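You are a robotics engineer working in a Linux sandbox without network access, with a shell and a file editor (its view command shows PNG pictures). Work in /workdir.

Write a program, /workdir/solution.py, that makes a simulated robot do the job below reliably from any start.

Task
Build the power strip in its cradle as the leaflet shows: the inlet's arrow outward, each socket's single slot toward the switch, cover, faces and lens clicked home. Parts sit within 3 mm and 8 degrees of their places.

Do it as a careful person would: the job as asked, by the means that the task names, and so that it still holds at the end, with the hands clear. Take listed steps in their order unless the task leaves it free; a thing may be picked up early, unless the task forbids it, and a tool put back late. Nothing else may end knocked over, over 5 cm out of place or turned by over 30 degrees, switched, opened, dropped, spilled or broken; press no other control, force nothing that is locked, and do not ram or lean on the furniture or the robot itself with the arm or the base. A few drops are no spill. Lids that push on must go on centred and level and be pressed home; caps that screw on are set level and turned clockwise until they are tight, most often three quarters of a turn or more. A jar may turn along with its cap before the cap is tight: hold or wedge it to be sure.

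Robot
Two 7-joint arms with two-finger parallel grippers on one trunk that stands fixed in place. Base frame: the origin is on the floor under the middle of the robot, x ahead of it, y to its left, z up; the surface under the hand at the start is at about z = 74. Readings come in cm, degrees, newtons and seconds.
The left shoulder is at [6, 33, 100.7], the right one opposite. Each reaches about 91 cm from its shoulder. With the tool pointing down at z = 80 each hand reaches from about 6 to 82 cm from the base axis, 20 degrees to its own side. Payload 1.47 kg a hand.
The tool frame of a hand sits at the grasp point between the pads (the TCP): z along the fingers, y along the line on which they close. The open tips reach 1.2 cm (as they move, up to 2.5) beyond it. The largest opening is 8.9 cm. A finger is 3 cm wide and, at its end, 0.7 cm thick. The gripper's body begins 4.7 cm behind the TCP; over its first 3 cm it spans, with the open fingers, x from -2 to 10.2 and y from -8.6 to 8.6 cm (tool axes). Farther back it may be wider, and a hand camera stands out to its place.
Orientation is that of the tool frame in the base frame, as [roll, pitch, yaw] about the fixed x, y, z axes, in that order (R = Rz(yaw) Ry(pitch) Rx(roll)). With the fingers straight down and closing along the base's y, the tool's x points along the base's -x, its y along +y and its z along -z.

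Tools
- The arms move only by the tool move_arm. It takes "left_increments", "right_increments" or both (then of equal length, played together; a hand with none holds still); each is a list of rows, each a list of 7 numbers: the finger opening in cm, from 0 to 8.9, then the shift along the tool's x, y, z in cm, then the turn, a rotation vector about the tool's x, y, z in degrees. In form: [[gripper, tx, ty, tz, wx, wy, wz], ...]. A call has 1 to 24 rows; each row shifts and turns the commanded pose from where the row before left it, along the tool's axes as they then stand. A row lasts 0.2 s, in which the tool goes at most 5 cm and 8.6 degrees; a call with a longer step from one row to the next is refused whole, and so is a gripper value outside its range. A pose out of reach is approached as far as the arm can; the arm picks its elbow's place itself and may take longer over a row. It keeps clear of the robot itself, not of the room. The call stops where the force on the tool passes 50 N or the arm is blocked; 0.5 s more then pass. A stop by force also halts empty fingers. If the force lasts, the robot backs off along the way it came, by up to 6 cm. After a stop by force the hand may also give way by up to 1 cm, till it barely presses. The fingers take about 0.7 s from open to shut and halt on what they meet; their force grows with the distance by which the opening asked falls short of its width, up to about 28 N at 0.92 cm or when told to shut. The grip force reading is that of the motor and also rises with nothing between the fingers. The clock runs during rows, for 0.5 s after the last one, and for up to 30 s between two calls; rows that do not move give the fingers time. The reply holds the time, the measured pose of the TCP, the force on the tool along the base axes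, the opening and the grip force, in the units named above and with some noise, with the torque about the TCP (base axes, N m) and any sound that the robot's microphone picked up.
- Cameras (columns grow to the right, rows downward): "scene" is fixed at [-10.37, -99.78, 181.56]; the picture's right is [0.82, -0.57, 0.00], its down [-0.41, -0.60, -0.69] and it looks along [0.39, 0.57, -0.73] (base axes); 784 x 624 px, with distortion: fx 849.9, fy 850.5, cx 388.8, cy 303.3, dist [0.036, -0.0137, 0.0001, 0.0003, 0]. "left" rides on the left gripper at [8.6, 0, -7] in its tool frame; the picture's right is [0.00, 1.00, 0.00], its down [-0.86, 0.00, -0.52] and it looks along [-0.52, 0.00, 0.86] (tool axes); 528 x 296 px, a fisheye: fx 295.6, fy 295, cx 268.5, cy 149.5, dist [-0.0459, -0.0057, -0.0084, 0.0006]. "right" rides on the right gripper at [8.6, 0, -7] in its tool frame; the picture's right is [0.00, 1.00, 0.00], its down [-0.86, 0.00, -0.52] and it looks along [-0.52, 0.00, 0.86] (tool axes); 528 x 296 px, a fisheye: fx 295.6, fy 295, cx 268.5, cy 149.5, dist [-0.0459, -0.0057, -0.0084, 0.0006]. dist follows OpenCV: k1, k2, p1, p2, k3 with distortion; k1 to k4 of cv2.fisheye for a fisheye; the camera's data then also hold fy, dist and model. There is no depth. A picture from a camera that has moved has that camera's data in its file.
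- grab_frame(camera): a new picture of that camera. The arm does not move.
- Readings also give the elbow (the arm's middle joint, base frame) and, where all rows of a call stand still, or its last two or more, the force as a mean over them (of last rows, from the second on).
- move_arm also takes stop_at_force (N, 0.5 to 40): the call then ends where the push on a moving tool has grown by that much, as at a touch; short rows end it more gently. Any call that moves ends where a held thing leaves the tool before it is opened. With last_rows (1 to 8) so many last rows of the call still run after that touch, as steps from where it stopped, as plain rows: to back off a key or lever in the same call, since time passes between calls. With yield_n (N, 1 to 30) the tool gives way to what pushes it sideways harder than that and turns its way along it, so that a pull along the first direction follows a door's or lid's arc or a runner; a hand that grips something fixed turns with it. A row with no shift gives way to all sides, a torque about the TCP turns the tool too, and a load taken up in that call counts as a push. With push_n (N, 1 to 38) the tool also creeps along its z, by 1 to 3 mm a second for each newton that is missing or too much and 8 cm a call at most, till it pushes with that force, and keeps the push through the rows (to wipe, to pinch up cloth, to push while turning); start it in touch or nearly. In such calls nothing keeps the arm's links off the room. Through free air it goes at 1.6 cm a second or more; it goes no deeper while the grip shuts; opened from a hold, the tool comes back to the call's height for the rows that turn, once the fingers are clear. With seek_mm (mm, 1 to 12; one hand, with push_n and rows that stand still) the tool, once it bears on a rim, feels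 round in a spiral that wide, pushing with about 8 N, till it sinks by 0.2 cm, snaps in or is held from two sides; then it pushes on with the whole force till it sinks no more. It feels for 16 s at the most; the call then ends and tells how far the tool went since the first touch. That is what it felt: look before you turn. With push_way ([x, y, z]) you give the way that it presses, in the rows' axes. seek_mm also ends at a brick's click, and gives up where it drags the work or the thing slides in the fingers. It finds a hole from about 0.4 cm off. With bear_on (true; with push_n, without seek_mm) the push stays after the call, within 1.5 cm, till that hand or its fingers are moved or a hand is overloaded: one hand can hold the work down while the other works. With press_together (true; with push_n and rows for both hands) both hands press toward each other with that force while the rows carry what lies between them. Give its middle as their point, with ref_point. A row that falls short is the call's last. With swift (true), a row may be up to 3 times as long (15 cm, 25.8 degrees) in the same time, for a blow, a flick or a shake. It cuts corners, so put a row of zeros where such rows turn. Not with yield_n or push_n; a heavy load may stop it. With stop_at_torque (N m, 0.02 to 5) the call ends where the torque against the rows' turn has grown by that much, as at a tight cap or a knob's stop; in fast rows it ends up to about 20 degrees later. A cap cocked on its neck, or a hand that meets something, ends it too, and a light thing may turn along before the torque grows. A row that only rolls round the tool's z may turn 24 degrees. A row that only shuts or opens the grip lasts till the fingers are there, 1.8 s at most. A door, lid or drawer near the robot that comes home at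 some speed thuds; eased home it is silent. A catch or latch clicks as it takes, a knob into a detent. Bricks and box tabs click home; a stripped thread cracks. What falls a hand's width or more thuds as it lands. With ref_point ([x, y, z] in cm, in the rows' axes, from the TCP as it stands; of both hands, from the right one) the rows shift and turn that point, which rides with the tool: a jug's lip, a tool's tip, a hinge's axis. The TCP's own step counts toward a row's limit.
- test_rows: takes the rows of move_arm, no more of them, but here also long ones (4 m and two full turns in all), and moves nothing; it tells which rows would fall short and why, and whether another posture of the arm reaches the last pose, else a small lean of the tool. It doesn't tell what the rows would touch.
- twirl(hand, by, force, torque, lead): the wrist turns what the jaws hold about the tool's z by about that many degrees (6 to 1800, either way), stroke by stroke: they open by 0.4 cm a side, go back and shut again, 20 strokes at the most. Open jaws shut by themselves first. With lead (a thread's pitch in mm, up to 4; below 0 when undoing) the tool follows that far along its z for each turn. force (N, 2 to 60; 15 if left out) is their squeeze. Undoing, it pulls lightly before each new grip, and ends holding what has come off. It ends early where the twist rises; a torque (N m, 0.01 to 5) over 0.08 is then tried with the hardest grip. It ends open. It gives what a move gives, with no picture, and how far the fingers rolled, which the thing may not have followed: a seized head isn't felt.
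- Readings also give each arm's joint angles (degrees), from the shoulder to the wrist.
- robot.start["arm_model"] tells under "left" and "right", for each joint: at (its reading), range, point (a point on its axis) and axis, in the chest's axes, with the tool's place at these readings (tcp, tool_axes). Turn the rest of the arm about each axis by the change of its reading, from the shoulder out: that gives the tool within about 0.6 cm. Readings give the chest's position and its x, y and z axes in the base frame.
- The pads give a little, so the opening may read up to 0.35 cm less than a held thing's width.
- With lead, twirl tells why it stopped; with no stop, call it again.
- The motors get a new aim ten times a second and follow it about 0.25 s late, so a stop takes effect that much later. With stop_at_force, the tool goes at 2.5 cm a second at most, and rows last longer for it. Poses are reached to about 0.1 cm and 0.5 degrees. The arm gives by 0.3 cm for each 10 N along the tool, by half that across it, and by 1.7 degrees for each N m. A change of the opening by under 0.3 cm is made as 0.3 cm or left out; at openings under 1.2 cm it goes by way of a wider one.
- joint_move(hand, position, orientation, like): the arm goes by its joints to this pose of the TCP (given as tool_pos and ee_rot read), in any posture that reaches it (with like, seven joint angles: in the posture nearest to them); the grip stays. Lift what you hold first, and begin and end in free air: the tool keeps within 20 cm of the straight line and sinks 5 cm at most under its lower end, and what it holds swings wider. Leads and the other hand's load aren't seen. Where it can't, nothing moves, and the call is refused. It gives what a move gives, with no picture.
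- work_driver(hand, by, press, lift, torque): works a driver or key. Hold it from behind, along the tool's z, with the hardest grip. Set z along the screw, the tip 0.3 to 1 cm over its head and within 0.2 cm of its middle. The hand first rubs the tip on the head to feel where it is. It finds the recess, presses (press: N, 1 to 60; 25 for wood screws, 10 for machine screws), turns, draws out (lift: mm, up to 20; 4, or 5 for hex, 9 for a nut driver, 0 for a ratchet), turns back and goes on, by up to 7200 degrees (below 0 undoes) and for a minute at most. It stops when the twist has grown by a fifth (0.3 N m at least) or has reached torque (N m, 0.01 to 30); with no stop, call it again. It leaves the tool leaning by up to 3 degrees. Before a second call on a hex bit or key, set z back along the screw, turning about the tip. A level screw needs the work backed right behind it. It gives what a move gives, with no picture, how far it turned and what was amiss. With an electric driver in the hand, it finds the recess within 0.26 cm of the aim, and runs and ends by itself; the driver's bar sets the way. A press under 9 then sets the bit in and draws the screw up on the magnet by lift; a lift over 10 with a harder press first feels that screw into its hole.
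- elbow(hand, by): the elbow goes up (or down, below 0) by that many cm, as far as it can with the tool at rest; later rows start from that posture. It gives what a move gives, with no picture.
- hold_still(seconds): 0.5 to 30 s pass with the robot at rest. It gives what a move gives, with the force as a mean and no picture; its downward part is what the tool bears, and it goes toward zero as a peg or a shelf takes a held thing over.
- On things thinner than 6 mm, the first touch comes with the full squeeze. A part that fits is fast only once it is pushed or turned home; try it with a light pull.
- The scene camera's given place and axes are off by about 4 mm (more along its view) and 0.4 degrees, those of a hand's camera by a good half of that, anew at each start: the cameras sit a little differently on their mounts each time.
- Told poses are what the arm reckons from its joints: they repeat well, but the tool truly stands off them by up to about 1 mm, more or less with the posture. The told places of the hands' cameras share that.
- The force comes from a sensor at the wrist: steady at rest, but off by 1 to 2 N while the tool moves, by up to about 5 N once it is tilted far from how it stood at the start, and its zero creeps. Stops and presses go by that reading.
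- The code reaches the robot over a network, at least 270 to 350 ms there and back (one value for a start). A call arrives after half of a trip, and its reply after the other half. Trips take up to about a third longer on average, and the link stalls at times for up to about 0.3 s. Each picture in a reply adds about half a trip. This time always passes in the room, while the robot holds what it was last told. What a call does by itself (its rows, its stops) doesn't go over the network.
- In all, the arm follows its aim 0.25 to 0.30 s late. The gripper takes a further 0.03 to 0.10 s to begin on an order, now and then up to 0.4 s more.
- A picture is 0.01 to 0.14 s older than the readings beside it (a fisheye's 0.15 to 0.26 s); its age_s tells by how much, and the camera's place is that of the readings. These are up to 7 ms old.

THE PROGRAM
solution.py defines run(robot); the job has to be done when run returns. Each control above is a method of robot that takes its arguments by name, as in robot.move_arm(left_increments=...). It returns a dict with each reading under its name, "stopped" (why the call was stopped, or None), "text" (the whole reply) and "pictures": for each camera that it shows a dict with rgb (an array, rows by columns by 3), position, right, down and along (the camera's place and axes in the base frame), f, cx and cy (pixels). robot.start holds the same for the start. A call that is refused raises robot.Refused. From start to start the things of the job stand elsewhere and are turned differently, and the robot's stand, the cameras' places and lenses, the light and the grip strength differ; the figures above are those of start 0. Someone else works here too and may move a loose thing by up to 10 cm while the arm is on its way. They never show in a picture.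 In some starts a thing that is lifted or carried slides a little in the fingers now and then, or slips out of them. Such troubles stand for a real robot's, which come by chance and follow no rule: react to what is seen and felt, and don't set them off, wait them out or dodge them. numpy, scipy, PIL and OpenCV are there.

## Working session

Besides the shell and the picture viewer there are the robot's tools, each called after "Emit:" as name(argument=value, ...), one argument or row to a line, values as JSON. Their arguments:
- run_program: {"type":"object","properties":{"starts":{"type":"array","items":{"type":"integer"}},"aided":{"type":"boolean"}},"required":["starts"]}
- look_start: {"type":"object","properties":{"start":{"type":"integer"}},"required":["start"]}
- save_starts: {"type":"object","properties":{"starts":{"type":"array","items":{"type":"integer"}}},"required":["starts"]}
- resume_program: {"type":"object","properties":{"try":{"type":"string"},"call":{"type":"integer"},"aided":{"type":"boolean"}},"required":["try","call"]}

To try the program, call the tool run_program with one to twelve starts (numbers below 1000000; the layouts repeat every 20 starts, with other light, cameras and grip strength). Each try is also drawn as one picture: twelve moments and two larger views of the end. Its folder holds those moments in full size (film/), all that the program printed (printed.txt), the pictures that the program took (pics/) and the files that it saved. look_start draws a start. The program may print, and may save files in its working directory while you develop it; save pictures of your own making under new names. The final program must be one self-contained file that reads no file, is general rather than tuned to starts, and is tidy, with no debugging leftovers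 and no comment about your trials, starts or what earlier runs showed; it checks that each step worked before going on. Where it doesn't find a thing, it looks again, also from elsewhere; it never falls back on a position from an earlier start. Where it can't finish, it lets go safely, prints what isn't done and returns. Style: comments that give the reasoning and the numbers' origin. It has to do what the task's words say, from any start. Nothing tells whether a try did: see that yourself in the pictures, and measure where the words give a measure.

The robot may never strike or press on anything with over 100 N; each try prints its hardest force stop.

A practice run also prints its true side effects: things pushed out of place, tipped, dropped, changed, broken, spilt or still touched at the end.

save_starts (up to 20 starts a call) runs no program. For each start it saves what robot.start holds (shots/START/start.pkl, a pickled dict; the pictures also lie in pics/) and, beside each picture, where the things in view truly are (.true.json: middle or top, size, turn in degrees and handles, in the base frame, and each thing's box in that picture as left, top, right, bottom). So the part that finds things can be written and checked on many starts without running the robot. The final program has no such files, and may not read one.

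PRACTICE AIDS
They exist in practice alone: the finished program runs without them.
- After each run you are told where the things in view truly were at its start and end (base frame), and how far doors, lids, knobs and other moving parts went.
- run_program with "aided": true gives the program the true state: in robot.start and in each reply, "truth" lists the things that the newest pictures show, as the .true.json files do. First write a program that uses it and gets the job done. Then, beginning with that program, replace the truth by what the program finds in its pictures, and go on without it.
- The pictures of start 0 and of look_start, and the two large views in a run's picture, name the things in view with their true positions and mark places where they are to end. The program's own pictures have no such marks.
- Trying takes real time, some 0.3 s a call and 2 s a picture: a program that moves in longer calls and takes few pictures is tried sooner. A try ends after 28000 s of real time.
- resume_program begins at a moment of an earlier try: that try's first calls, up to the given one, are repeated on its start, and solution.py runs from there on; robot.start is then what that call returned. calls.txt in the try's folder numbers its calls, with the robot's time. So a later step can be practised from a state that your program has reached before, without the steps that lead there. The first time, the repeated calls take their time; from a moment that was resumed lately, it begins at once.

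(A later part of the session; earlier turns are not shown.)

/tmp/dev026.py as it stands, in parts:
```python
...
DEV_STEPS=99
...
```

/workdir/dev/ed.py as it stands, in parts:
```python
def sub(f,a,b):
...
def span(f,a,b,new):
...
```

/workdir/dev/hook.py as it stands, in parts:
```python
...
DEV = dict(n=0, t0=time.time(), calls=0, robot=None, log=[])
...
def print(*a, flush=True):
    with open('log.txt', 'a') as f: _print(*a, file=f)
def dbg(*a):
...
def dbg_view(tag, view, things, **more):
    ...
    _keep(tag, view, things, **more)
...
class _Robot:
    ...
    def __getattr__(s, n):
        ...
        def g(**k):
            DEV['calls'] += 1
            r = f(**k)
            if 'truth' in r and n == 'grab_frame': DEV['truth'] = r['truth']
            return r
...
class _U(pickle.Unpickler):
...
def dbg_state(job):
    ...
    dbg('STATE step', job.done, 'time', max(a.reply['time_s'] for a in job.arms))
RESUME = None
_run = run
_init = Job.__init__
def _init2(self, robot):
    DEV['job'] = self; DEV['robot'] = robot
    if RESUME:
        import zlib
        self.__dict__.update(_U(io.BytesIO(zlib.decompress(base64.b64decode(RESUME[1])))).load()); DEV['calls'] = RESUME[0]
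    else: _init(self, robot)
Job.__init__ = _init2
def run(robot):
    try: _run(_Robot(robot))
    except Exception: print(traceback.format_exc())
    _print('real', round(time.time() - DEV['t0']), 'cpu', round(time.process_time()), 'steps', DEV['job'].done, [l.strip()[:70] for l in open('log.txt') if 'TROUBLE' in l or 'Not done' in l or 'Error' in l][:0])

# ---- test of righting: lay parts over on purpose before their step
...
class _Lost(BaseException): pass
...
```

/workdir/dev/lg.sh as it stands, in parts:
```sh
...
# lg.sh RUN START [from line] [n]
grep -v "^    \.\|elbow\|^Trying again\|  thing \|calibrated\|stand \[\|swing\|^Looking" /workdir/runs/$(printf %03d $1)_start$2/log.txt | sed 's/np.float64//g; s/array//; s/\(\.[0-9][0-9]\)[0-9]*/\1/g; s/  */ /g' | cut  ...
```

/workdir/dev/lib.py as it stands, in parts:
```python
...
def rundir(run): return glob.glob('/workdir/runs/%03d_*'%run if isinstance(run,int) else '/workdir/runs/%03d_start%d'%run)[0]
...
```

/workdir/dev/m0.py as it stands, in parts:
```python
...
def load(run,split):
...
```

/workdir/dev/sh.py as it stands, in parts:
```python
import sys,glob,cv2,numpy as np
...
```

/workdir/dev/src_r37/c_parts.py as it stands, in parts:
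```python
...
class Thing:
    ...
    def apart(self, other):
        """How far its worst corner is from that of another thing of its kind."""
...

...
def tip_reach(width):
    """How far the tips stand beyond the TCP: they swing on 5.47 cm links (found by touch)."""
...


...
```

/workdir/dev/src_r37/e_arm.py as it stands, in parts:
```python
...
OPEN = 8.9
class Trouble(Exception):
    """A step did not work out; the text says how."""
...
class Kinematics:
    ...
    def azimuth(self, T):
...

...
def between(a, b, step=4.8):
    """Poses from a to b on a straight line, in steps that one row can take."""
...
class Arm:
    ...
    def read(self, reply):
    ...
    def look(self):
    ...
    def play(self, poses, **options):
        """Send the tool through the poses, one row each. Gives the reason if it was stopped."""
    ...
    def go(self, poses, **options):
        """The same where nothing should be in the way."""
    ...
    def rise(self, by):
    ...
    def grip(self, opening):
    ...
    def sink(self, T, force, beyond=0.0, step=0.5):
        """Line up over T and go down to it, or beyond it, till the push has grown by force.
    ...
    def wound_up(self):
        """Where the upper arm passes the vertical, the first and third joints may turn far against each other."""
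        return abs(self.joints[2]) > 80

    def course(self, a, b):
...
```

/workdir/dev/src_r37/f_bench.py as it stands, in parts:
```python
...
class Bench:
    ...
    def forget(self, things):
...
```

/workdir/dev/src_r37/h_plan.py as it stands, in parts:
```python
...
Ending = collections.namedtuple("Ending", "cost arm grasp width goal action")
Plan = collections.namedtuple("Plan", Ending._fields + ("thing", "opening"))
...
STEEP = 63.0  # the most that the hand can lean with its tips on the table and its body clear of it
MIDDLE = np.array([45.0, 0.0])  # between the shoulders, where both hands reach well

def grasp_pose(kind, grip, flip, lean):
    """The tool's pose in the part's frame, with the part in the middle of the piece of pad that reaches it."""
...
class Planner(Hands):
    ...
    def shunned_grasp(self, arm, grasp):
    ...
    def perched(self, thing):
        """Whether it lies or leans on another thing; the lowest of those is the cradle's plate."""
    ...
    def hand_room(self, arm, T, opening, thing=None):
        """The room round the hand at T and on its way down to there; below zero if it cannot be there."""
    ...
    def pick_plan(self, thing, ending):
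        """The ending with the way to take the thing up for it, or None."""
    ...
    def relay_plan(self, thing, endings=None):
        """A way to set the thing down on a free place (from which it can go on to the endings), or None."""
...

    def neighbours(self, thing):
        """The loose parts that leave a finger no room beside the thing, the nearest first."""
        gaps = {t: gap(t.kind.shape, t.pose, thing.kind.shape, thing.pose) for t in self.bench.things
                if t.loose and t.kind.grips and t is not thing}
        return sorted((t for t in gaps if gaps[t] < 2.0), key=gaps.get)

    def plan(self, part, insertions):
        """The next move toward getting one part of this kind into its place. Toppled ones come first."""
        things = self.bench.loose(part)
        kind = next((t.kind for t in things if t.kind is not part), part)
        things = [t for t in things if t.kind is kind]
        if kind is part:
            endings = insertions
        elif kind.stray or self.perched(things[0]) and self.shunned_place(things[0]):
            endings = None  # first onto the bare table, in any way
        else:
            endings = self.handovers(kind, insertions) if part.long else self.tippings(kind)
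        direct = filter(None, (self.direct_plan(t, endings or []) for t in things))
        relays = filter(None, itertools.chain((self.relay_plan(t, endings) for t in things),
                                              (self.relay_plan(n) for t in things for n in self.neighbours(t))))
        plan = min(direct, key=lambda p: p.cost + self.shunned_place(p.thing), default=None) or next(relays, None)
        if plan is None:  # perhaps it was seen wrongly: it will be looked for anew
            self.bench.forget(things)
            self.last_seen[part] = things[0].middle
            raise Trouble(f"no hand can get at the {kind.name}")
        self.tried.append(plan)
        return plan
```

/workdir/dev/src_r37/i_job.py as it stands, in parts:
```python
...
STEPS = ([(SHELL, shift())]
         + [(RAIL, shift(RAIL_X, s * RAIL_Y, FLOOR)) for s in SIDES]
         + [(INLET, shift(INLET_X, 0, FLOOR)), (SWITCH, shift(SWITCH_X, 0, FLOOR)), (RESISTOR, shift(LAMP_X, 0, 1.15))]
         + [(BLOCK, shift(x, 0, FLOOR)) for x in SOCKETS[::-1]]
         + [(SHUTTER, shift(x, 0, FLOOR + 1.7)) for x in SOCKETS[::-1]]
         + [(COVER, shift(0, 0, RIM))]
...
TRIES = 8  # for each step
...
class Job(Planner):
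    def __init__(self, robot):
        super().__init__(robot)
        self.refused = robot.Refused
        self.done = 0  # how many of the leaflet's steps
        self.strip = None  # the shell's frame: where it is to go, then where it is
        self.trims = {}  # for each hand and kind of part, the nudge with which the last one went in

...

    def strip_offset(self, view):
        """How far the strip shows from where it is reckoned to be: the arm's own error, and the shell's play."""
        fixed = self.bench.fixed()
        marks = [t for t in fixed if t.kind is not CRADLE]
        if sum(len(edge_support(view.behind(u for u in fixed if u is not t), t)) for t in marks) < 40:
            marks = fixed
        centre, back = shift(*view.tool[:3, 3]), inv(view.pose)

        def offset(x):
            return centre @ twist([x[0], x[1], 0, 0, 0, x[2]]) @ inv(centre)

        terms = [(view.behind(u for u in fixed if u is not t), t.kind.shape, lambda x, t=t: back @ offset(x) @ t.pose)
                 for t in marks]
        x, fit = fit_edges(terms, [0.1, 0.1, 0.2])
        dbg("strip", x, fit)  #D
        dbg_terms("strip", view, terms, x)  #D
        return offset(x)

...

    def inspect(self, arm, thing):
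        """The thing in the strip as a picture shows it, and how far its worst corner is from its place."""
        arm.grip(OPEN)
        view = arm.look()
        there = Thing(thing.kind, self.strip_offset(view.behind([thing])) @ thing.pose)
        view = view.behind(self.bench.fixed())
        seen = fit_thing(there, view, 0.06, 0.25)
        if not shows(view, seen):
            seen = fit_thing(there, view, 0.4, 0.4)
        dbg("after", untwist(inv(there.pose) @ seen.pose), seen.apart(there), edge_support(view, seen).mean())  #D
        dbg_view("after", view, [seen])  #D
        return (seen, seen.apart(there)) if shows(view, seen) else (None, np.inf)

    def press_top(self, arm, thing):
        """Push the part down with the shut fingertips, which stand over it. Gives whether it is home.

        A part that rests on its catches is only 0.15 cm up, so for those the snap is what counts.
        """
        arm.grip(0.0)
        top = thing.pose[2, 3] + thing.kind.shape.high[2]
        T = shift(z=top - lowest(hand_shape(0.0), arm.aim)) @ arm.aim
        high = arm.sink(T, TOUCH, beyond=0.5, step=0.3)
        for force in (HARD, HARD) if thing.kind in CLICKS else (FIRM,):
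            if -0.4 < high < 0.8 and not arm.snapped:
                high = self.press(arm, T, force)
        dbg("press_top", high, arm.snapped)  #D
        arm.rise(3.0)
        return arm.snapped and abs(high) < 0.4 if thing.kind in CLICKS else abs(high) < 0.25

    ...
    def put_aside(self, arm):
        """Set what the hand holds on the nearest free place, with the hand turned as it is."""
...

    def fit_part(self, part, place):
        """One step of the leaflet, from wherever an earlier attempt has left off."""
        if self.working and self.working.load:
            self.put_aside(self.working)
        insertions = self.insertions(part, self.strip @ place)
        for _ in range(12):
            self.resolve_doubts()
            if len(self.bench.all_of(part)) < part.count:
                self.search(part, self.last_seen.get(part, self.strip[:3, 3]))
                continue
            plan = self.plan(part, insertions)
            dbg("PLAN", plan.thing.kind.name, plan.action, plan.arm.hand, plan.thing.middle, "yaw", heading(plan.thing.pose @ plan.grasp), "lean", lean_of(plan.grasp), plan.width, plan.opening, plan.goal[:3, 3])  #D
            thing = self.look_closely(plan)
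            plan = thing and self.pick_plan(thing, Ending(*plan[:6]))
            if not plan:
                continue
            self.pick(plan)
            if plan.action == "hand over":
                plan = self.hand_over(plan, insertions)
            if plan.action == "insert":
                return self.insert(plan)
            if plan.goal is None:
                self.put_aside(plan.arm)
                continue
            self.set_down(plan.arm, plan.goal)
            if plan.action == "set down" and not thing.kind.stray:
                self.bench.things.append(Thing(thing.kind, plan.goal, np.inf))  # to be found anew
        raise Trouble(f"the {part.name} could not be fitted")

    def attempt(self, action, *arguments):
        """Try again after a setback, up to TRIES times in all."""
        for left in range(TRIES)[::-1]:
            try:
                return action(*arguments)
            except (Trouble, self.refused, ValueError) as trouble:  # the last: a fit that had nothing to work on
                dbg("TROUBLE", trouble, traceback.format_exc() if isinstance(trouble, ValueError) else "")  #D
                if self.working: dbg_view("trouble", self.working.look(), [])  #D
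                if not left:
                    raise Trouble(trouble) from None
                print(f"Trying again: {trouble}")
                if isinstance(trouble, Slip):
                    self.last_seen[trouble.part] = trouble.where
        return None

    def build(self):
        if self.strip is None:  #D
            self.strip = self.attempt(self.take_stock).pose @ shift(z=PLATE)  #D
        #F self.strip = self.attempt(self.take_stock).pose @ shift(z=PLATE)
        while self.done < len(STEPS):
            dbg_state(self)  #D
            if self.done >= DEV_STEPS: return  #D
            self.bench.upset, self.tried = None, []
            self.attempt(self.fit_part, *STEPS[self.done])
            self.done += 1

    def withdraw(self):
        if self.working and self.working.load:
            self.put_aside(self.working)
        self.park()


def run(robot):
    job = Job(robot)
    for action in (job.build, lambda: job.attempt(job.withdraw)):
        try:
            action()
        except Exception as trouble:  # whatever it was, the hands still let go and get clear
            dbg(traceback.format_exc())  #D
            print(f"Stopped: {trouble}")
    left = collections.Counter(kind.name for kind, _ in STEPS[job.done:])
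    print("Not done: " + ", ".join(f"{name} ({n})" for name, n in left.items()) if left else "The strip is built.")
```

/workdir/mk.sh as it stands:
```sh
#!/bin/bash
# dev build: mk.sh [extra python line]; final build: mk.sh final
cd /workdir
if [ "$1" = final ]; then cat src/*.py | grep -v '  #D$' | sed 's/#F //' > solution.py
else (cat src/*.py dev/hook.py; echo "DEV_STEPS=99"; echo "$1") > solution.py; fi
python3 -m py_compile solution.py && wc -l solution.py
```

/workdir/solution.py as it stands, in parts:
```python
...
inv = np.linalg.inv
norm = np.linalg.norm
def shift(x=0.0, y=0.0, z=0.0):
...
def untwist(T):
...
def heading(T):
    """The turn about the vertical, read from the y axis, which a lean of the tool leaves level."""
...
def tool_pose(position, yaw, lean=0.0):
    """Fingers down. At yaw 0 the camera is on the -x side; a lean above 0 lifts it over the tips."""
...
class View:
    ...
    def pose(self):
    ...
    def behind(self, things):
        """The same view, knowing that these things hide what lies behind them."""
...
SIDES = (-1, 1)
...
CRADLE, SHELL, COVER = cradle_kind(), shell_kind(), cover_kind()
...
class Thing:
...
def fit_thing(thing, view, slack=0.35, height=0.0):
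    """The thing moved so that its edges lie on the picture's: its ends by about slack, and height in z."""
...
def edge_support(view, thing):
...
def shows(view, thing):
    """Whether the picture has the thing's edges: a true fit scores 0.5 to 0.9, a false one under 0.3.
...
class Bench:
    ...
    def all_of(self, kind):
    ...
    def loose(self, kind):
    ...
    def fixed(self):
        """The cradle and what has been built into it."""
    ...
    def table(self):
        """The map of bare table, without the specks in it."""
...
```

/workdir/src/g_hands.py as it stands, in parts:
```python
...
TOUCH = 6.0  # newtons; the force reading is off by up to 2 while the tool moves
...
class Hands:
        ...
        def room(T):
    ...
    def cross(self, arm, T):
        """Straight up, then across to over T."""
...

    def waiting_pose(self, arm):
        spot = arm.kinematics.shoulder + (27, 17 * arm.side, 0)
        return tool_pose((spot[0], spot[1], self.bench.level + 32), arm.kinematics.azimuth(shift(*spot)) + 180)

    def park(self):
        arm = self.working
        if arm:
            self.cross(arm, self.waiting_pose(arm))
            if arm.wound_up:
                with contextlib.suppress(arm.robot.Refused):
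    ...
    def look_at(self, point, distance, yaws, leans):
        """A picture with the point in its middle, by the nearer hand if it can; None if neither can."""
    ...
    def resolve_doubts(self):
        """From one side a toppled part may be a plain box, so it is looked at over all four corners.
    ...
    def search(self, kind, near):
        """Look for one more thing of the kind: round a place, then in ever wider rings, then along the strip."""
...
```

```bash
cd /workdir && cat > /tmp/e1.py <<'P'
exec(open('/workdir/dev/ed.py').read())
# --- wrist flip
sub('e_arm.py','''        """Where the upper arm passes the vertical, the first and third joints may turn far against each other."""
        return abs(self.joints[2]) > 80
''','''        """Where the upper arm passes the vertical, or the wrist gets straight, two joints may turn far against each other."""
        return abs(self.joints[2]) > 80 or self.joints[5] < 0
''')
sub('e_arm.py','"""Where the upper arm passes the vertical, or the wrist gets straight, two joints may turn far against each other."""',
 '"""With the upper arm upright or the wrist straight, two joints may have turned far against each other."""')
sub('g_hands.py','''    def waiting_pose(self, arm):
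        spot = arm.kinematics.shoulder + (27, 17 * arm.side, 0)
        return tool_pose((spot[0], spot[1], self.bench.level + 32), arm.kinematics.azimuth(shift(*spot)) + 180)

    def park(self):
        arm = self.working
        if arm:
            self.cross(arm, self.waiting_pose(arm))
''','''    def waiting_pose(self, arm, around=180):
        spot = arm.kinematics.shoulder + (27, 17 * arm.side, 0)
        return tool_pose((spot[0], spot[1], self.bench.level + 32), arm.kinematics.azimuth(shift(*spot)) + around)

    def park(self):
        """To the arm's side. If it has wound up, it may not be able to turn its hand on the way."""
        arm = self.working
        if arm:
            around = np.clip((heading(arm.aim) - arm.kinematics.azimuth(arm.aim)) % 360, 30, 330)
            self.cross(arm, self.waiting_pose(arm, around if arm.wound_up else 180))
''')
# --- drag
sub('h_plan.py','''    def neighbours(self, thing):''','''    def drag_plan(self, thing):
        """A way to draw a long part clear of what it lies along, with the shut fingertips on its top; or None."""
        kind = thing.kind
        for side, along, arm, flip in itertools.product(SIDES, (0, 2, -2), self.arms, (0, 180)):
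            grasp = shift(y=0.3 * side) @ grasp_pose(kind, (0, 0.0, kind.size[2], along), flip, 0)
            goal = shift(*DRAG * side * thing.pose[:2, 1]) @ thing.pose
            if (kind.long and self.bench.room(kind.shape, goal, [thing]) > 0.5
                    and all(self.hand_room(arm, T @ grasp, 0.0, thing) > 0.1 for T in (thing.pose, goal))):
                return Plan(0.0, arm, grasp, 0.0, goal, "drag", thing, OPEN)
        return None

    def neighbours(self, thing):''')
sub('h_plan.py','''MIDDLE = np.array(''','''DRAG = 2.5  # room for a finger (1.3 cm thick at its rib), even if the tips slide a little
MIDDLE = np.array(''')
sub('h_plan.py','''                                              (self.relay_plan(n) for t in things for n in self.neighbours(t))))
''','''                                              (self.relay_plan(n) for t in things for n in self.neighbours(t)),
                                              map(self.drag_plan, things)))
''')
sub('i_job.py','''    def strip_offset(self, view):''','''    def drag(self, plan, thing):
        """The rubber fingertips hold better on the part than the part does on the table."""
        arm, T = plan.arm, thing.pose @ plan.grasp
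        arm.grip(0.0)
        self.bench.forget([thing])  # it turns as it likes, so it is looked for anew
        if abs(arm.sink(T, TOUCH, beyond=thing.kind.size[2] + 0.3) + thing.kind.size[2] / 2) > thing.kind.size[2] / 2 + 0.2:
            raise Trouble(f"the top of the {thing.kind.name} was not felt")
        arm.play(between(arm.aim, shift(*(plan.goal - plan.thing.pose)[:3, 3]) @ arm.aim, 0.25), push_n=TOUCH)
        dbg("dragged", arm.pose[:3, 3], arm.reply["text"])  #D
        arm.aim = arm.pose
        arm.rise(4.0)

    def strip_offset(self, view):''')
sub('i_job.py','''            plan = thing and self.pick_plan(thing, Ending(*plan[:6]))
''','''            if thing and plan.action == "drag":
                self.drag(plan, thing)
                continue
            plan = thing and self.pick_plan(thing, Ending(*plan[:6]))
''')
# --- review
span('i_job.py','    def inspect(self, arm, thing):','    def press_top(','''    def placement(self, view, thing):
        """The thing in the strip as the picture shows it, and how far its worst corner is from its place."""
        there = Thing(thing.kind, self.strip_offset(view.behind([thing])) @ thing.pose)
        view = view.behind(t for t in self.bench.fixed() if t is not thing)
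        seen = fit_thing(there, view, 0.06, 0.25)
        if not shows(view, seen):
            seen = fit_thing(there, view, 0.4, 0.4)
        dbg("after", thing.kind.name, untwist(inv(there.pose) @ seen.pose), seen.apart(there), edge_support(view, seen).mean())  #D
        dbg_view("after", view, [seen])  #D
        return (seen, seen.apart(there)) if shows(view, seen) else (None, np.inf)

    def inspect(self, arm, thing):
        arm.grip(OPEN)
        return self.placement(arm.look(), thing)

''')
sub('i_job.py','''    def fit_part(self, part, place):
        """One step of the leaflet, from wherever an earlier attempt has left off."""
        if self.working and self.working.load:
            self.put_aside(self.working)
        insertions = self.insertions(part, self.strip @ place)
        for _ in range(12):
            self.resolve_doubts()
            if len(self.bench.all_of(part)) < part.count:
                self.search(part, self.last_seen.get(part, self.strip[:3, 3]))
                continue
''','''    def muster(self, part):
        """Make sure where all parts of the kind are."""
        self.resolve_doubts()
        while len(self.bench.all_of(part)) < part.count:
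            self.search(part, self.last_seen.get(part, self.strip[:3, 3]))

    def fit_part(self, part, place):
        """Bring one part of the kind to its place, in as many moves as the way it lies calls for."""
        insertions = self.insertions(part, self.strip @ place)
        for _ in range(8):
            self.muster(part)
''')
sub('i_job.py','''    def attempt(self, action, *arguments):''','''    def review(self):
        """Look whether the parts have stayed in their places. The step of one that has not is due again."""
        views, due = [], []

        def looks(thing):
            """The last picture, if it was of a neighbour, and then new ones from all sides."""
            yield from [view for spot, view in views[-1:] if norm(spot - thing.middle) < 6]
            for yaw in (180, 0, 90, 270):
                view = self.look_at(thing.middle, 17, [yaw], (10, 25))
                if view:
                    views.append((thing.middle, view))
                    yield view

        inner = [t for t in self.bench.fixed() if t.kind not in (CRADLE, SHELL)]
        for thing in sorted(inner, key=lambda t: t.middle @ self.strip[:3, 0]):
            if all(self.placement(view, thing)[1] > 0.6 for view in looks(thing)):  # one picture may err by 0.5 cm
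                print(f"The {thing.kind.name} is no longer in its place.")
                due.append(thing)
        self.bench.forget(due)
        self.last_seen.update({thing.kind: thing.middle for thing in due})
        self.todo[:0] = [(kind, place) for kind, place in STEPS
                         if any(t.kind is kind and norm((t.pose - self.strip @ place)[:3, 3]) < 1 for t in due)]

    def next_step(self):
        """From wherever an earlier attempt has left off. The cover will hide all the rest, so that is checked first."""
        if self.working and self.working.load:
            self.put_aside(self.working)
        if self.todo[0][0] is COVER:
            self.muster(COVER)
            if not self.perched(self.bench.loose(COVER)[0]):
                self.review()
        self.fit_part(*self.todo[0])
        del self.todo[0]

    def attempt(self, action, *arguments):''')
span('i_job.py','        while self.done < len(STEPS):','    def withdraw','''        for _ in range(len(STEPS) + TRIES):  # a few may have to be done again
            if self.todo:
                dbg_state(self)  #D
                if self.done >= DEV_STEPS: return  #D
                self.bench.upset, self.tried = None, []
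                self.attempt(self.next_step)

''')
sub('i_job.py',"self.done = 0  # how many of the leaflet's steps","self.todo = list(STEPS)")
sub('i_job.py',"STEPS[job.done:]","job.todo")
sub('i_job.py',"def attempt(self, action, *arguments):","def attempt(self, action):")
sub('i_job.py',"return action(*arguments)","return action()")
sub('dev/hook.py',"""DEV['calls'] = RESUME[0]
""","""DEV['calls'] = RESUME[0]
        if 'todo' not in self.__dict__: self.todo = STEPS[self.__dict__.pop('done'):]
""")
sub('dev/hook.py',"RESUME = None\n","RESUME = None\nJob.done = property(lambda s: len(STEPS) - len(s.todo))\n")
P
python3 /tmp/e1.py && ./mk.sh final && awk 'length>120' solution.py; for s in 0 5 7 19; do echo $s; grep "STATE\|DROPPED\|TROUBLE" runs/037_start$s/log.txt | cut -c1-90 | head -12; done | tail -50; ls runs/037_start19/state*
```

```text
2298 solution.py
        if abs(arm.sink(T, TOUCH, beyond=thing.kind.size[2] + 0.3) + thing.kind.size[2] / 2) > thing.kind.size[2] / 2 + 0.2:
[64] STATE step 0 time 138.7
[72] DROPPED shell 0 [ 56.77 -13.34  80.86]
[72] TROUBLE the shell slipped out of the fingers over its seat
[75] TROUBLE the shell is not home 
[108] STATE step 1 time 280.1
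[116] DROPPED rail 1 [ 54.96 -18.42  80.81]
[116] TROUBLE the rail slipped out of the fingers over its seat
[119] TROUBLE the rail is not home 
[188] STATE step 2 time 471.9
[197] DROPPED rail 1 [ 58.66 -18.61  81.13]
[197] TROUBLE the rail slipped out of the fingers over its seat
[200] TROUBLE the rail is not home 
5
[75] STATE step 0 time 168.2
[83] DROPPED shell 2 [41.86 -3.3  80.95]
[83] TROUBLE the shell slipped out of the fingers over its seat
[86] TROUBLE the shell is not home 
[111] TROUBLE no hand can get at the shell 
[133] TROUBLE no hand can get at the shell 
[155] TROUBLE no hand can get at the shell 
[178] TROUBLE no hand can get at the shell 
[200] TROUBLE no hand can get at the shell 
[223] TROUBLE no hand can get at the shell 
[244] TROUBLE no hand can get at the shell 
7
[75] STATE step 0 time 149.3
[83] DROPPED shell 2 [41.87 -3.33 80.95]
[83] TROUBLE the shell slipped out of the fingers over its seat
[86] TROUBLE the shell is not home 
[124] STATE step 1 time 309.0
[134] DROPPED rail 1 [39.85 -8.4  81.01]
[134] TROUBLE the rail slipped out of the fingers over its seat
[140] TROUBLE the rail is not home 
[210] STATE step 2 time 525.2
[218] DROPPED rail 2 [43.61 -8.34 81.08]
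[218] TROUBLE the rail slipped out of the fingers over its seat
[221] TROUBLE the rail is not home 
19
[64] STATE step 0 time 143.6
[73] DROPPED shell 3 [ 51.82 -13.45  81.01]
[73] TROUBLE the shell slipped out of the fingers over its seat
[76] TROUBLE the shell is not home 
[113] STATE step 1 time 313.0
[122] DROPPED rail 0 [ 49.95 -18.51  81.05]
[122] TROUBLE the rail slipped out of the fingers over its seat
[125] TROUBLE the rail is not home 
[176] STATE step 2 time 481.7
[184] DROPPED rail 4 [ 53.66 -18.49  81.  ]
[184] TROUBLE the rail slipped out of the fingers over its seat
[187] TROUBLE the rail is not home 
runs/037_start19/state0064.pkl
runs/037_start19/state0113.pkl
runs/037_start19/state0176.pkl
runs/037_start19/state0256.pkl
runs/037_start19/state0286.pkl
runs/037_start19/state0305.pkl
runs/037_start19/state0327.pkl
runs/037_start19/state0356.pkl
runs/037_start19/state0406.pkl
runs/037_start19/state0434.pkl
runs/037_start19/state0475.pkl
runs/037_start19/state0494.pkl
runs/037_start19/state0515.pkl
runs/037_start19/state0557.pkl
runs/037_start19/state0574.pkl
```

```bash
cd /workdir && cat > /tmp/e2.py <<'P'
exec(open('/workdir/dev/ed.py').read())
sub('i_job.py','''        if abs(arm.sink(T, TOUCH, beyond=thing.kind.size[2] + 0.3) + thing.kind.size[2] / 2) > thing.kind.size[2] / 2 + 0.2:
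            raise Trouble(f"the top of the {thing.kind.name} was not felt")
''','''        if arm.sink(T, TOUCH, beyond=thing.kind.size[2] + 0.5, step=0.3) > 0.25:
            raise Trouble(f"the fingers met something over the {thing.kind.name}")
''')
span('dev/hook.py','    if RESUME:\n','    else: _init(self, robot)','''    if RESUME:
        import zlib
        t, call, data, lost = min(RESUME, key=lambda r: abs(r[0] - robot.start['time_s']))
        self.__dict__.update(_U(io.BytesIO(zlib.decompress(base64.b64decode(data)))).load()); DEV['calls'] = call
        if 'todo' not in self.__dict__: self.todo = STEPS[self.__dict__.pop('done'):]
        if lost:
            for a in self.arms: a.read(robot.start); a.aim = a.pose; a.opening = min(a.width, OPEN)
            self.working = max(self.arms, key=lambda a: norm((a.pose - self.waiting_pose(a))[:2, 3]))
            self.bench.forget(self.bench.loose(self.todo[0][0])); DEV['dropped'] = self.done
''')
P
python3 /tmp/e2.py
cat > res.sh <<'E'
#!/bin/bash
# res.sh 'RUN:START:CALL ...' [extra line]: dev build that goes on from the runs' last saved states before these calls
cd /workdir; ./mk.sh "$2"
python3 - $1 >> solution.py <<'P'
import sys,glob,base64,zlib
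R=[]
for a in sys.argv[1:]:
    r,s,c=map(int,a.split(':')); d=glob.glob('/workdir/runs/%03d_start%d'%(r,s))[0]
    f=max(f for f in glob.glob(d+'/state*.pkl') if int(f[-8:-4])<=c)
    t=[float(l.split()[1]) for l in open(d+'/calls.txt') if l.split()[0]==str(c)][0]
    R.append((t,c,base64.b64encode(zlib.compress(open(f,'rb').read())).decode(),int(f[-8:-4])!=c))
print('RESUME=%r'%R)
P
E
for s in 0 7; do grep "no hand" runs/037_start$s/log.txt | head -1; done; sed -n 110,111p runs/037_start5/calls.txt; ./res.sh '37:5:110 37:0:217 37:7:243 37:19:574' 'DEV_STEPS=99; Job.done=property(lambda s:(lambda n: 99 if n in (1,3,15) else n)(len(STEPS)-len(s.todo)))'
```

```text
[218] TROUBLE no hand can get at the toppled rail 
[244] TROUBLE no hand can get at the toppled rail 
110 276.2 s move_arm
111 276.6 s grab_frame
2548 solution.py
```

Emit:
resume_program(
  try="037_start5",
  call=110,
  aided=true,
)

```text
start 5: the program ran to its end; ended at 512 s after 69 calls; force stops 0; side effects: none; picture: runs/038_start5/film.png
truly, at the start (base frame, cm): lower shell middle [29.8, -7.1, 74.9], turned -92.0 degrees; contact rail middle [42.9, -41.6, 75.2], turned -12.0 degrees; contact rail middle [42.1, -45.3, 75.2], turned -12.0 degrees; mains inlet middle [55.7, 46.2, 75.5], turned 153.0 degrees; rocker switch middle [35.7, 43.0, 76.2], turned -104.0 degrees; sleeved resistor middle [46.9, 26.0, 74.5], turned -167.0 degrees; contact block middle [23.1, 4.5, 75.0], turned 110.0 degrees; safety shutter middle [35.4, 21.5, 74.6], turned 95.0 degrees; contact block middle [38.4, 26.4, 75.0], turned -4.0 degrees; safety shutter middle [41.4, 20.3, 74.6], turned -33.0 degrees; contact block middle [52.1, 28.6, 75.0], turned -11.0 degrees; safety shutter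 middle [28.3, 27.6, 74.6], turned 120.0 degrees; contact block middle [29.8, 33.9, 75.0], turned -109.0 degrees; safety shutter middle [47.9, 34.7, 74.6], turned 169.0 degrees; strip cover middle [56.1, -4.3, 75.5], turned 103.0 degrees; socket face middle [30.6, -54.2, 74.7], turned -179.0 degrees
truly, at the end (base frame, cm): lower shell middle [41.8, -3.4, 75.7], turned -90.0 degrees; contact rail middle [42.9, -41.6, 75.2], turned -12.0 degrees; contact rail middle [42.1, -45.3, 75.2], turned -12.0 degrees; mains inlet middle [55.7, 46.2, 75.5], turned 153.0 degrees; rocker switch middle [35.7, 43.0, 76.2], turned -104.0 degrees; sleeved resistor middle [46.9, 26.0, 74.5], turned -167.0 degrees; contact block middle [23.1, 4.5, 75.0], turned 110.0 degrees; safety shutter middle [35.4, 21.5, 74.6], turned 95.0 degrees; contact block middle [38.4, 26.4, 75.0], turned -4.0 degrees; safety shutter middle [41.4, 20.3, 74.6], turned -33.0 degrees; contact block middle [52.1, 28.6, 75.0], turned -11.0 degrees; safety shutter middle [28.3, 27.6, 74.6], turned 120.0 degrees; contact block middle [29.8, 33.9, 75.0], turned -109.0 degrees; safety shutter middle [47.9, 34.7, 74.6], turned 169.0 degrees; strip cover middle [56.1, -4.3, 75.5], turned 103.0 degrees; socket face middle [30.6, -54.2, 74.7], turned -179.0 degrees
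real 334 cpu 83 steps 99 []
```

Emit:
resume_program(
  try="037_start0",
  call=217,
  aided=true,
)

```text
start 0: the program ran to its end; ended at 5635 s after 1962 calls; force stops 1, the hardest at 50 N; side effects: none; picture: runs/039_start0/film.png
truly, at the start (base frame, cm): lower shell middle [40.3, -25.5, 74.9], turned -87.0 degrees; contact rail middle [58.4, -50.0, 75.2], turned -7.0 degrees; contact rail middle [57.9, -53.8, 75.2], turned -7.0 degrees; mains inlet middle [61.4, 33.9, 75.5], turned 78.0 degrees; rocker switch middle [52.7, 10.0, 76.2], turned -101.0 degrees; sleeved resistor middle [67.9, 30.0, 74.5], turned 147.0 degrees; contact block middle [42.5, 17.1, 75.0], turned 23.0 degrees; safety shutter middle [48.5, 39.6, 74.6], turned -105.0 degrees; contact block middle [45.3, -4.8, 75.0], turned 168.0 degrees; safety shutter middle [67.7, 25.3, 74.6], turned 52.0 degrees; contact block middle [75.3, -11.7, 75.0], turned 23.0 degrees; safety shutter middle [43.1, 24.2, 74.6], turned 93.0 degrees; contact block middle [41.3, 8.3, 75.0], turned -60.0 degrees; safety shutter middle [66.9, 20.4, 74.6], turned -70.0 degrees; strip cover middle [67.7, -8.0, 75.5], turned -91.0 degrees; socket face middle [74.0, -33.1, 74.7], turned -24.0 degrees
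truly, at the end (base frame, cm): lower shell middle [56.8, -13.4, 75.7], turned -90.0 degrees; contact rail middle [55.0, -18.4, 75.9], turned 90.0 degrees; contact rail middle [50.8, -23.6, 74.2], turned 90.0 degrees; mains inlet middle [61.4, 33.9, 75.5], turned 78.0 degrees; rocker switch middle [52.7, 10.0, 76.2], turned -101.0 degrees; sleeved resistor middle [67.9, 30.0, 74.5], turned 147.0 degrees; contact block middle [42.5, 17.1, 75.0], turned 23.0 degrees; safety shutter middle [48.5, 39.6, 74.6], turned -105.0 degrees; contact block middle [45.3, -4.8, 75.0], turned 168.0 degrees; safety shutter middle [67.7, 25.3, 74.6], turned 52.0 degrees; contact block middle [75.3, -11.7, 75.0], turned 23.0 degrees; safety shutter middle [43.1, 24.2, 74.6], turned 93.0 degrees; contact block middle [41.3, 8.3, 75.0], turned -60.0 degrees; safety shutter middle [66.9, 20.4, 74.6], turned -70.0 degrees; strip cover middle [67.7, -8.0, 75.5], turned -91.0 degrees; socket face middle [74.0, -33.1, 74.7], turned -24.0 degrees
real 4574 cpu 1325 steps 2 []
```

```bash
cd /workdir; for r in 038_start5 039_start0; do grep -n "PLAN.*drag" runs/$r/log.txt | head -1 | cut -d: -f1 | while read n; do sed -n $((n)),$((n+22))p runs/$r/log.txt; done | grep -v "^left\|^right\|^chest" | sed 's/np.float64//g; s/array//; s/  */ /g' | cut -c1-200; echo; done; grep "PLAN\|TROUB" runs/039_start0/log.txt | sed 's/  */ /g' | cut -c1-120 | head -12
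```

```text
[133] PLAN shell drag right [33.84 -5.66 74.98] yaw -91.42 lean -0.0 0.0 8.9 [31.34 -5.6 74.05]
 .134 r 8 [33.57 -5.7 87.21] off [ 0.03 -0.05 -0.12 0.1 0.1 -0.08] F [ 0.1 -0.1 -0.6] w 8.88 J [ -7. 142. -43.] 
[135] close shell [33.84 -5.6 74.98] -91.29 0.77
 .136 r 1 [33.58 -5.66 87.25] off [ 0.01 0.04 0.04 0.1 -0.1 0.12] F [ 0.4 0.1 -0.1] w 0.0 J [ -6. 142. -43.] 
 .137 r 24 {'stop_at_force': 6.0} [33.57 -5.58 80.2 ] off [ 0.03 0.01 0.01 0.1 -0.1 -0.01] F [ 0.1 0.2 -0.2] w 0.0 J [ -6. 146. -44.] 
 .138 r 14 {'stop_at_force': 6.0} [33.62 -5.54 77.25] off [ 0.08 0.05 1.24 0.1 -0.1 -0.01] F [0. 0. 0.3] w 0.0 J [ -5. 146. -45.] stopped in row 12 (right hand): F 
 .139 r 10 {'push_n': 6.0} [31.36 -5.5 77.25] off [ 0.32 0.09 -0. 0.19 -0.4 -0.11] F [ 4.2 -1.1 5.7] w 0.0 J [ -4. 149. -42.] 
[139] dragged [31.36 -5.5 77.25] time_s: 387.0

[233] PLAN toppled rail drag right [ 51.34 -23.63 74.19] yaw -90.05 lean -0.0 0.0 8.9 [ 48.84 -23.63 73.99]
 .234 r 8 [ 51.03 -22.1 87.3 ] off [-0.01 0.03 0.03 0.1 0.1 0.15] F [-0.1 -0.1 0. ] w 8.88 J [ 27. 126. -74.] 
[235] close toppled rail [ 51.31 -23.62 74.19] -90.07 0.71
 .236 r 1 [ 51. -22.11 87.3 ] off [-0.03 -0.01 0. 0.1 0.1 0.35] F [-0.1 0. -0.1] w 0.0 J [ 27. 126. -74.] 
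 .237 r 24 {'stop_at_force': 6.0} [ 51. -22.11 80.39] off [-0.01 0.01 0.02 0.1 0.2 0.37] F [-0.1 0. -0.3] w 0.0 J [ 29. 129. -68.] 
 .238 r 15 {'stop_at_force': 6.0} [ 51.02 -22.11 76.81] off [0.01 0.01 0.86 0.1 0.1 0.27] F [-0.9 0.2 2.3] w 0.0 J [ 26. 130. -65.] stopped in row 15 (right hand): F 
 .239 r 10 {'push_n': 6.0} [ 48.75 -22.13 76.41] off [ 0.21 0. -0.4 0.1 -0.3 0.37] F [ 3.7 -0.1 4.4] w 0.0 J [ 27. 135. -64.] 
[239] dragged [ 48.75 -22.13 76.41] time_s: 601.6

[233] PLAN toppled rail drag right [ 51.34 -23.63 74.19] yaw -90.05 lean -0.0 0.0 8.9 [ 48.84 -23.63 73.99]
[257] PLAN toppled rail drag right [ 51.32 -23.63 74.19] yaw -90.0 lean -0.0 0.0 8.9 [ 48.82 -23.63 73.99]
[285] PLAN toppled rail drag right [ 51.35 -23.61 74.19] yaw -90.02 lean -0.0 0.0 8.9 [ 48.85 -23.61 73.99]
[315] PLAN toppled rail drag right [ 51.34 -23.6 74.19] yaw -90.0 lean -0.0 0.0 8.9 [ 48.84 -23.6 73.99]
[345] PLAN toppled rail drag right [ 51.34 -23.62 74.19] yaw -90.03 lean -0.0 0.0 8.9 [ 48.84 -23.62 73.99]
[375] PLAN toppled rail drag right [ 51.33 -23.63 74.19] yaw -90.03 lean -0.0 0.0 8.9 [ 48.83 -23.63 73.99]
[405] PLAN toppled rail drag right [ 51.31 -23.63 74.19] yaw -90.04 lean -0.0 0.0 8.9 [ 48.81 -23.63 73.99]
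[435] PLAN toppled rail drag right [ 51.3 -23.64 74.19] yaw -90.03 lean -0.0 0.0 8.9 [ 48.8 -23.64 73.99]
[443] TROUBLE the rail could not be fitted 
[466] PLAN toppled rail drag right [ 51.3 -23.62 74.19] yaw -90.03 lean -0.0 0.0 8.9 [ 48.8 -23.62 73.99]
[496] PLAN toppled rail drag right [ 51.28 -23.63 74.19] yaw -89.97 lean -0.0 0.0 8.9 [ 48.78 -23.64 73.99]
[526] PLAN toppled rail drag right [ 51.3 -23.63 74.19] yaw -90.02 lean -0.0 0.0 8.9 [ 48.8 -23.62 73.99]
```

```bash
cd /workdir && python3 - <<'P'
exec(open('/workdir/dev/lib.py').read())
with open(rundir((39,0))+'/log.pkl','rb') as f:
    for i in range(400):
        try: r=pickle.load(f)
        except Exception: break
        if r['tag']=='close':
            print(r['call'],[(u['centre'],u['yaw'],u['tilt'],u.get('size')) for u in r['truth'] if u['name']=='contact rail' and u['tilt']>10])
P
python3 dev/sh.py 39:0 2 235_close 259_close; grep "dragged\|stopped in row.*right hand): F" runs/039_start0/log.txt | awk '{print $1,$2,$3,$4,$5,$6,$7,$8,$9}' | grep dragged | awk 'NR%6==0' | cut -c1-80 | head -12
```

```text
235 [([51.3, -23.6, 74.2], 90.0, 90, [20.0, 0.4, 1.7])]
259 [([51.3, -23.6, 74.2], 90.0, 90, [20.0, 0.4, 1.7])]
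288 [([51.3, -23.6, 74.2], 90.0, 90, [20.0, 0.4, 1.7])]
318 [([51.3, -23.6, 74.2], 90.0, 90, [20.0, 0.4, 1.7])]
348 [([51.3, -23.6, 74.2], 90.0, 90, [20.0, 0.4, 1.7])]
378 [([51.3, -23.6, 74.2], 90.0, 90, [20.0, 0.4, 1.7])]
408 [([51.3, -23.6, 74.2], 90.0, 90, [20.0, 0.4, 1.7])]
438 [([51.3, -23.6, 74.2], 90.0, 90, [20.0, 0.4, 1.7])]
469 [([51.2, -23.6, 74.2], 90.0, 90, [20.0, 0.4, 1.7])]
499 [([51.2, -23.6, 74.2], 90.0, 90, [20.0, 0.4, 1.7])]
529 [([51.2, -23.6, 74.2], 90.0, 90, [20.0, 0.4, 1.7])]
559 [([51.2, -23.6, 74.2], 90.0, 90, [20.0, 0.4, 1.7])]
589 [([51.2, -23.6, 74.2], 90.0, 90, [20.0, 0.4, 1.7])]
619 [([51.2, -23.6, 74.2], 90.0, 90, [20.0, 0.4, 1.7])]
649 [([51.2, -23.6, 74.2], 90.0, 90, [20.0, 0.4, 1.7])]
680 [([51.2, -23.6, 74.2], 90.0, 90, [20.0, 0.4, 1.7])]
711 [([51.2, -23.6, 74.2], 90.0, 90, [20.0, 0.4, 1.7])]
741 [([51.2, -23.6, 74.2], 90.0, 90, [20.0, 0.4, 1.7])]
772 [([51.2, -23.6, 74.2], 90.0, 90, [20.0, 0.4, 1.7])]
802 [([51.2, -23.6, 74.2], 90.0, 90, [20.0, 0.4, 1.7])]
832 [([51.2, -23.6, 74.2], 90.0, 90, [20.0, 0.4, 1.7])]
863 [([51.1, -23.6, 74.2], 90.0, 90, [20.0, 0.4, 1.7])]
894 [([51.1, -23.6, 74.2], 90.0, 90, [20.0, 0.4, 1.7])]
924 [([51.1, -23.6, 74.2], 90.0, 90, [20.0, 0.4, 1.7])]
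956 [([51.1, -23.6, 74.2], 90.0, 90, [20.0, 0.4, 1.7])]
987 [([51.1, -23.6, 74.2], 90.0, 90, [20.0, 0.4, 1.7])]
1018 [([51.1, -23.6, 74.2], 90.0, 90, [20.0, 0.4, 1.7])]
1049 [([51.1, -23.6, 74.2], 90.0, 90, [20.0, 0.4, 1.7])]
1080 [([51.1, -23.6, 74.2], 90.0, 90, [20.0, 0.4, 1.7])]
1111 [([51.1, -23.6, 74.2], 90.0, 90, [20.0, 0.4, 1.7])]
1142 [([51.1, -23.6, 74.2], 90.0, 90, [20.0, 0.4, 1.7])]
1173 [([51.1, -23.6, 74.2], 90.0, 90, [20.0, 0.4, 1.7])]
1205 [([51.1, -23.6, 74.2], 90.0, 90, [20.0, 0.4, 1.7])]
1236 [([51.0, -23.6, 74.2], 90.0, 90, [20.0, 0.4, 1.7])]
1267 [([51.0, -23.6, 74.2], 90.0, 90, [20.0, 0.4, 1.7])]
1298 [([51.0, -23.6, 74.2], 90.0, 90, [20.0, 0.4, 1.7])]
1329 [([51.0, -23.6, 74.2], 90.0, 90, [20.0, 0.4, 1.7])]
1360 [([51.0, -23.6, 74.2], 90.0, 90, [20.0, 0.4, 1.7])]
1391 [([51.0, -23.6, 74.2], 90.0, 90, [20.0, 0.4, 1.7])]
[382] dragged [ 48.71 -22.1 76.47] time_s: 972.5 
[563] dragged [ 48.67 -22.21 76.47] time_s: 1414.4 
[745] dragged [ 48.7 -22.11 76.48] time_s: 1867.2 
[928] dragged [ 48.68 -22.07 76.47] time_s: 2330.2 
[1115] dragged [ 48.58 -25.18 76.47] time_s: 2820.1 
[1302] dragged [ 48.45 -25.13 76.46] time_s: 3313.9 
[1489] dragged [ 48.58 -25.09 76.49] time_s: 3811.7 
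[1675] dragged [ 48.58 -25.25 76.48] time_s: 4312.2 
[1862] dragged [ 48.52 -25.1 76.47] time_s: 4814.5 
[2049] dragged [ 48.47 -25.09 76.48] time_s: 5300.9 
```

View /tmp/a.png

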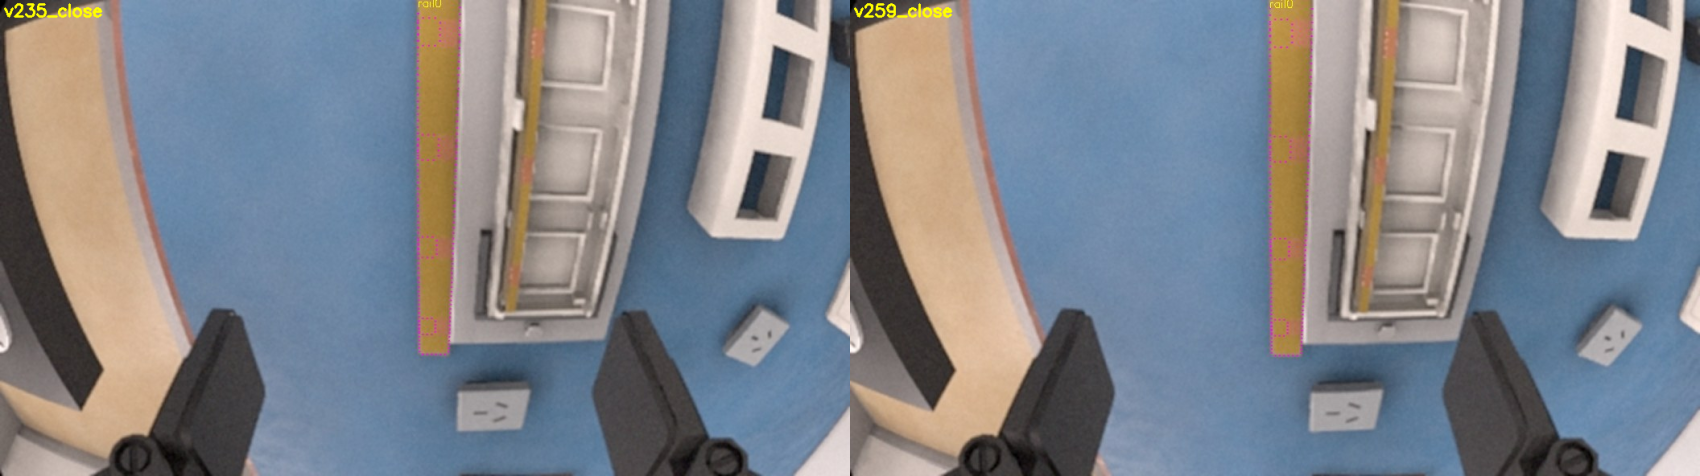

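```bash
cd /workdir && rm -f runs/039_start0/log.pkl && cat > /tmp/e3.py <<'P'
exec(open('/workdir/dev/ed.py').read())
span('h_plan.py','    def drag_plan(','    def neighbours(','''    def shove_plan(self, thing):
        """A way to push one end of a long part clear of what it lies along, with the shut fingers; or None.

        The push goes half along it and half sideways, at which slant the fingers do not slide on its end.
        """
        kind = thing.kind
        for side, end, arm, flip in itertools.product(SIDES * kind.long, SIDES, self.arms, (0, 180)):
            grasp = tool_pose((end * (kind.length / 2 + 2.0), 0.2 * side, tip_reach(0)), flip)
            goal = thing.pose @ shift(-end * SHOVE, side * SHOVE)
            if (self.bench.room(kind.shape, thing.pose @ shift(y=1.5 * side), [thing]) > 0.5
                    and all(self.hand_room(arm, T @ grasp, 0.0, thing) > 0.1 for T in (thing.pose, goal))
                    and not self.shunned_grasp(arm, grasp)):
                return Plan(0.0, arm, grasp, 0.0, goal, "shove", thing, OPEN)
        return None

''')
sub('h_plan.py','DRAG = 2.5  # room for a finger (1.3 cm thick at its rib), even if the tips slide a little','SHOVE = 4.5  # how far to swing one end of a long part, so that a finger finds room beside its middle')
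sub('h_plan.py','self.drag_plan','self.shove_plan')
span('i_job.py','    def drag(','    def strip_offset(','''    def shove(self, plan, thing):
        """Feel for the table beyond the thing's end, and push just above it."""
        arm = plan.arm
        arm.grip(0.0)
        self.bench.forget([thing])  # it turns as it goes, so it will be looked for anew
        if arm.sink(thing.pose @ plan.grasp, TOUCH, beyond=0.5, step=0.3) > 0.25:
            raise Trouble(f"the fingers met something beside the {thing.kind.name}")
        start = shift(z=0.12) @ arm.aim
        arm.go([start] + between(start, shift(*(plan.goal - plan.thing.pose)[:2, 3]) @ start, 0.4),
               stop_at_force=2 * TOUCH)
        arm.rise(4.0)

''')
sub('i_job.py','''plan.action == "drag":
                self.drag(''','''plan.action == "shove":
                self.shove(''')
sub('dev/hook.py',"""            DEV['calls'] += 1
""","""            DEV['calls'] += 1; DEV['n'] += 1
            if DEV['n'] > DEV_CALLS: DEV['lost'] = (SHELL, 0); raise _Lost()
""")
sub('dev/hook.py',"RESUME = None\n","RESUME = None\nDEV_CALLS = 1300\n")
P
python3 /tmp/e3.py; ./res.sh '37:5:110 37:0:217 37:7:243 37:19:574' 'DEV_STEPS=99; DEV_CALLS=150; Job.done=property(lambda s:(lambda n: 99 if n in (1,3,15) else n)(len(STEPS)-len(s.todo)))'
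```

```text
2554 solution.py
```

Emit:
resume_program(
  try="037_start0",
  call=217,
  aided=true,
)

```text
start 0: the program ran to its end; ended at 943 s after 150 calls; force stops 0; side effects: strip rail is still touched; picture: runs/040_start0/film.png
truly, at the start (base frame, cm): lower shell middle [40.3, -25.5, 74.9], turned -87.0 degrees; contact rail middle [58.4, -50.0, 75.2], turned -7.0 degrees; contact rail middle [57.9, -53.8, 75.2], turned -7.0 degrees; mains inlet middle [61.4, 33.9, 75.5], turned 78.0 degrees; rocker switch middle [52.7, 10.0, 76.2], turned -101.0 degrees; sleeved resistor middle [67.9, 30.0, 74.5], turned 147.0 degrees; contact block middle [42.5, 17.1, 75.0], turned 23.0 degrees; safety shutter middle [48.5, 39.6, 74.6], turned -105.0 degrees; contact block middle [45.3, -4.8, 75.0], turned 168.0 degrees; safety shutter middle [67.7, 25.3, 74.6], turned 52.0 degrees; contact block middle [75.3, -11.7, 75.0], turned 23.0 degrees; safety shutter middle [43.1, 24.2, 74.6], turned 93.0 degrees; contact block middle [41.3, 8.3, 75.0], turned -60.0 degrees; safety shutter middle [66.9, 20.4, 74.6], turned -70.0 degrees; strip cover middle [67.7, -8.0, 75.5], turned -91.0 degrees; socket face middle [74.0, -33.1, 74.7], turned -24.0 degrees
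truly, at the end (base frame, cm): lower shell middle [56.8, -13.4, 75.7], turned -90.0 degrees; contact rail middle [55.0, -18.4, 75.9], turned 90.0 degrees; contact rail middle [44.1, -11.9, 87.7], turned 180.0 degrees; mains inlet middle [61.4, 33.9, 75.5], turned 78.0 degrees; rocker switch middle [52.7, 10.0, 76.2], turned -101.0 degrees; sleeved resistor middle [67.9, 30.0, 74.5], turned 147.0 degrees; contact block middle [42.5, 17.1, 75.0], turned 23.0 degrees; safety shutter middle [48.5, 39.6, 74.6], turned -105.0 degrees; contact block middle [45.3, -4.8, 75.0], turned 168.0 degrees; safety shutter middle [67.7, 25.3, 74.6], turned 52.0 degrees; contact block middle [75.3, -11.7, 75.0], turned 23.0 degrees; safety shutter middle [43.1, 24.2, 74.6], turned 93.0 degrees; contact block middle [41.3, 8.3, 75.0], turned -60.0 degrees; safety shutter middle [66.9, 20.4, 74.6], turned -70.0 degrees; strip cover middle [67.7, -8.0, 75.5], turned -91.0 degrees; socket face middle [74.0, -33.1, 74.7], turned -24.0 degrees
LOST 2 shell []
```

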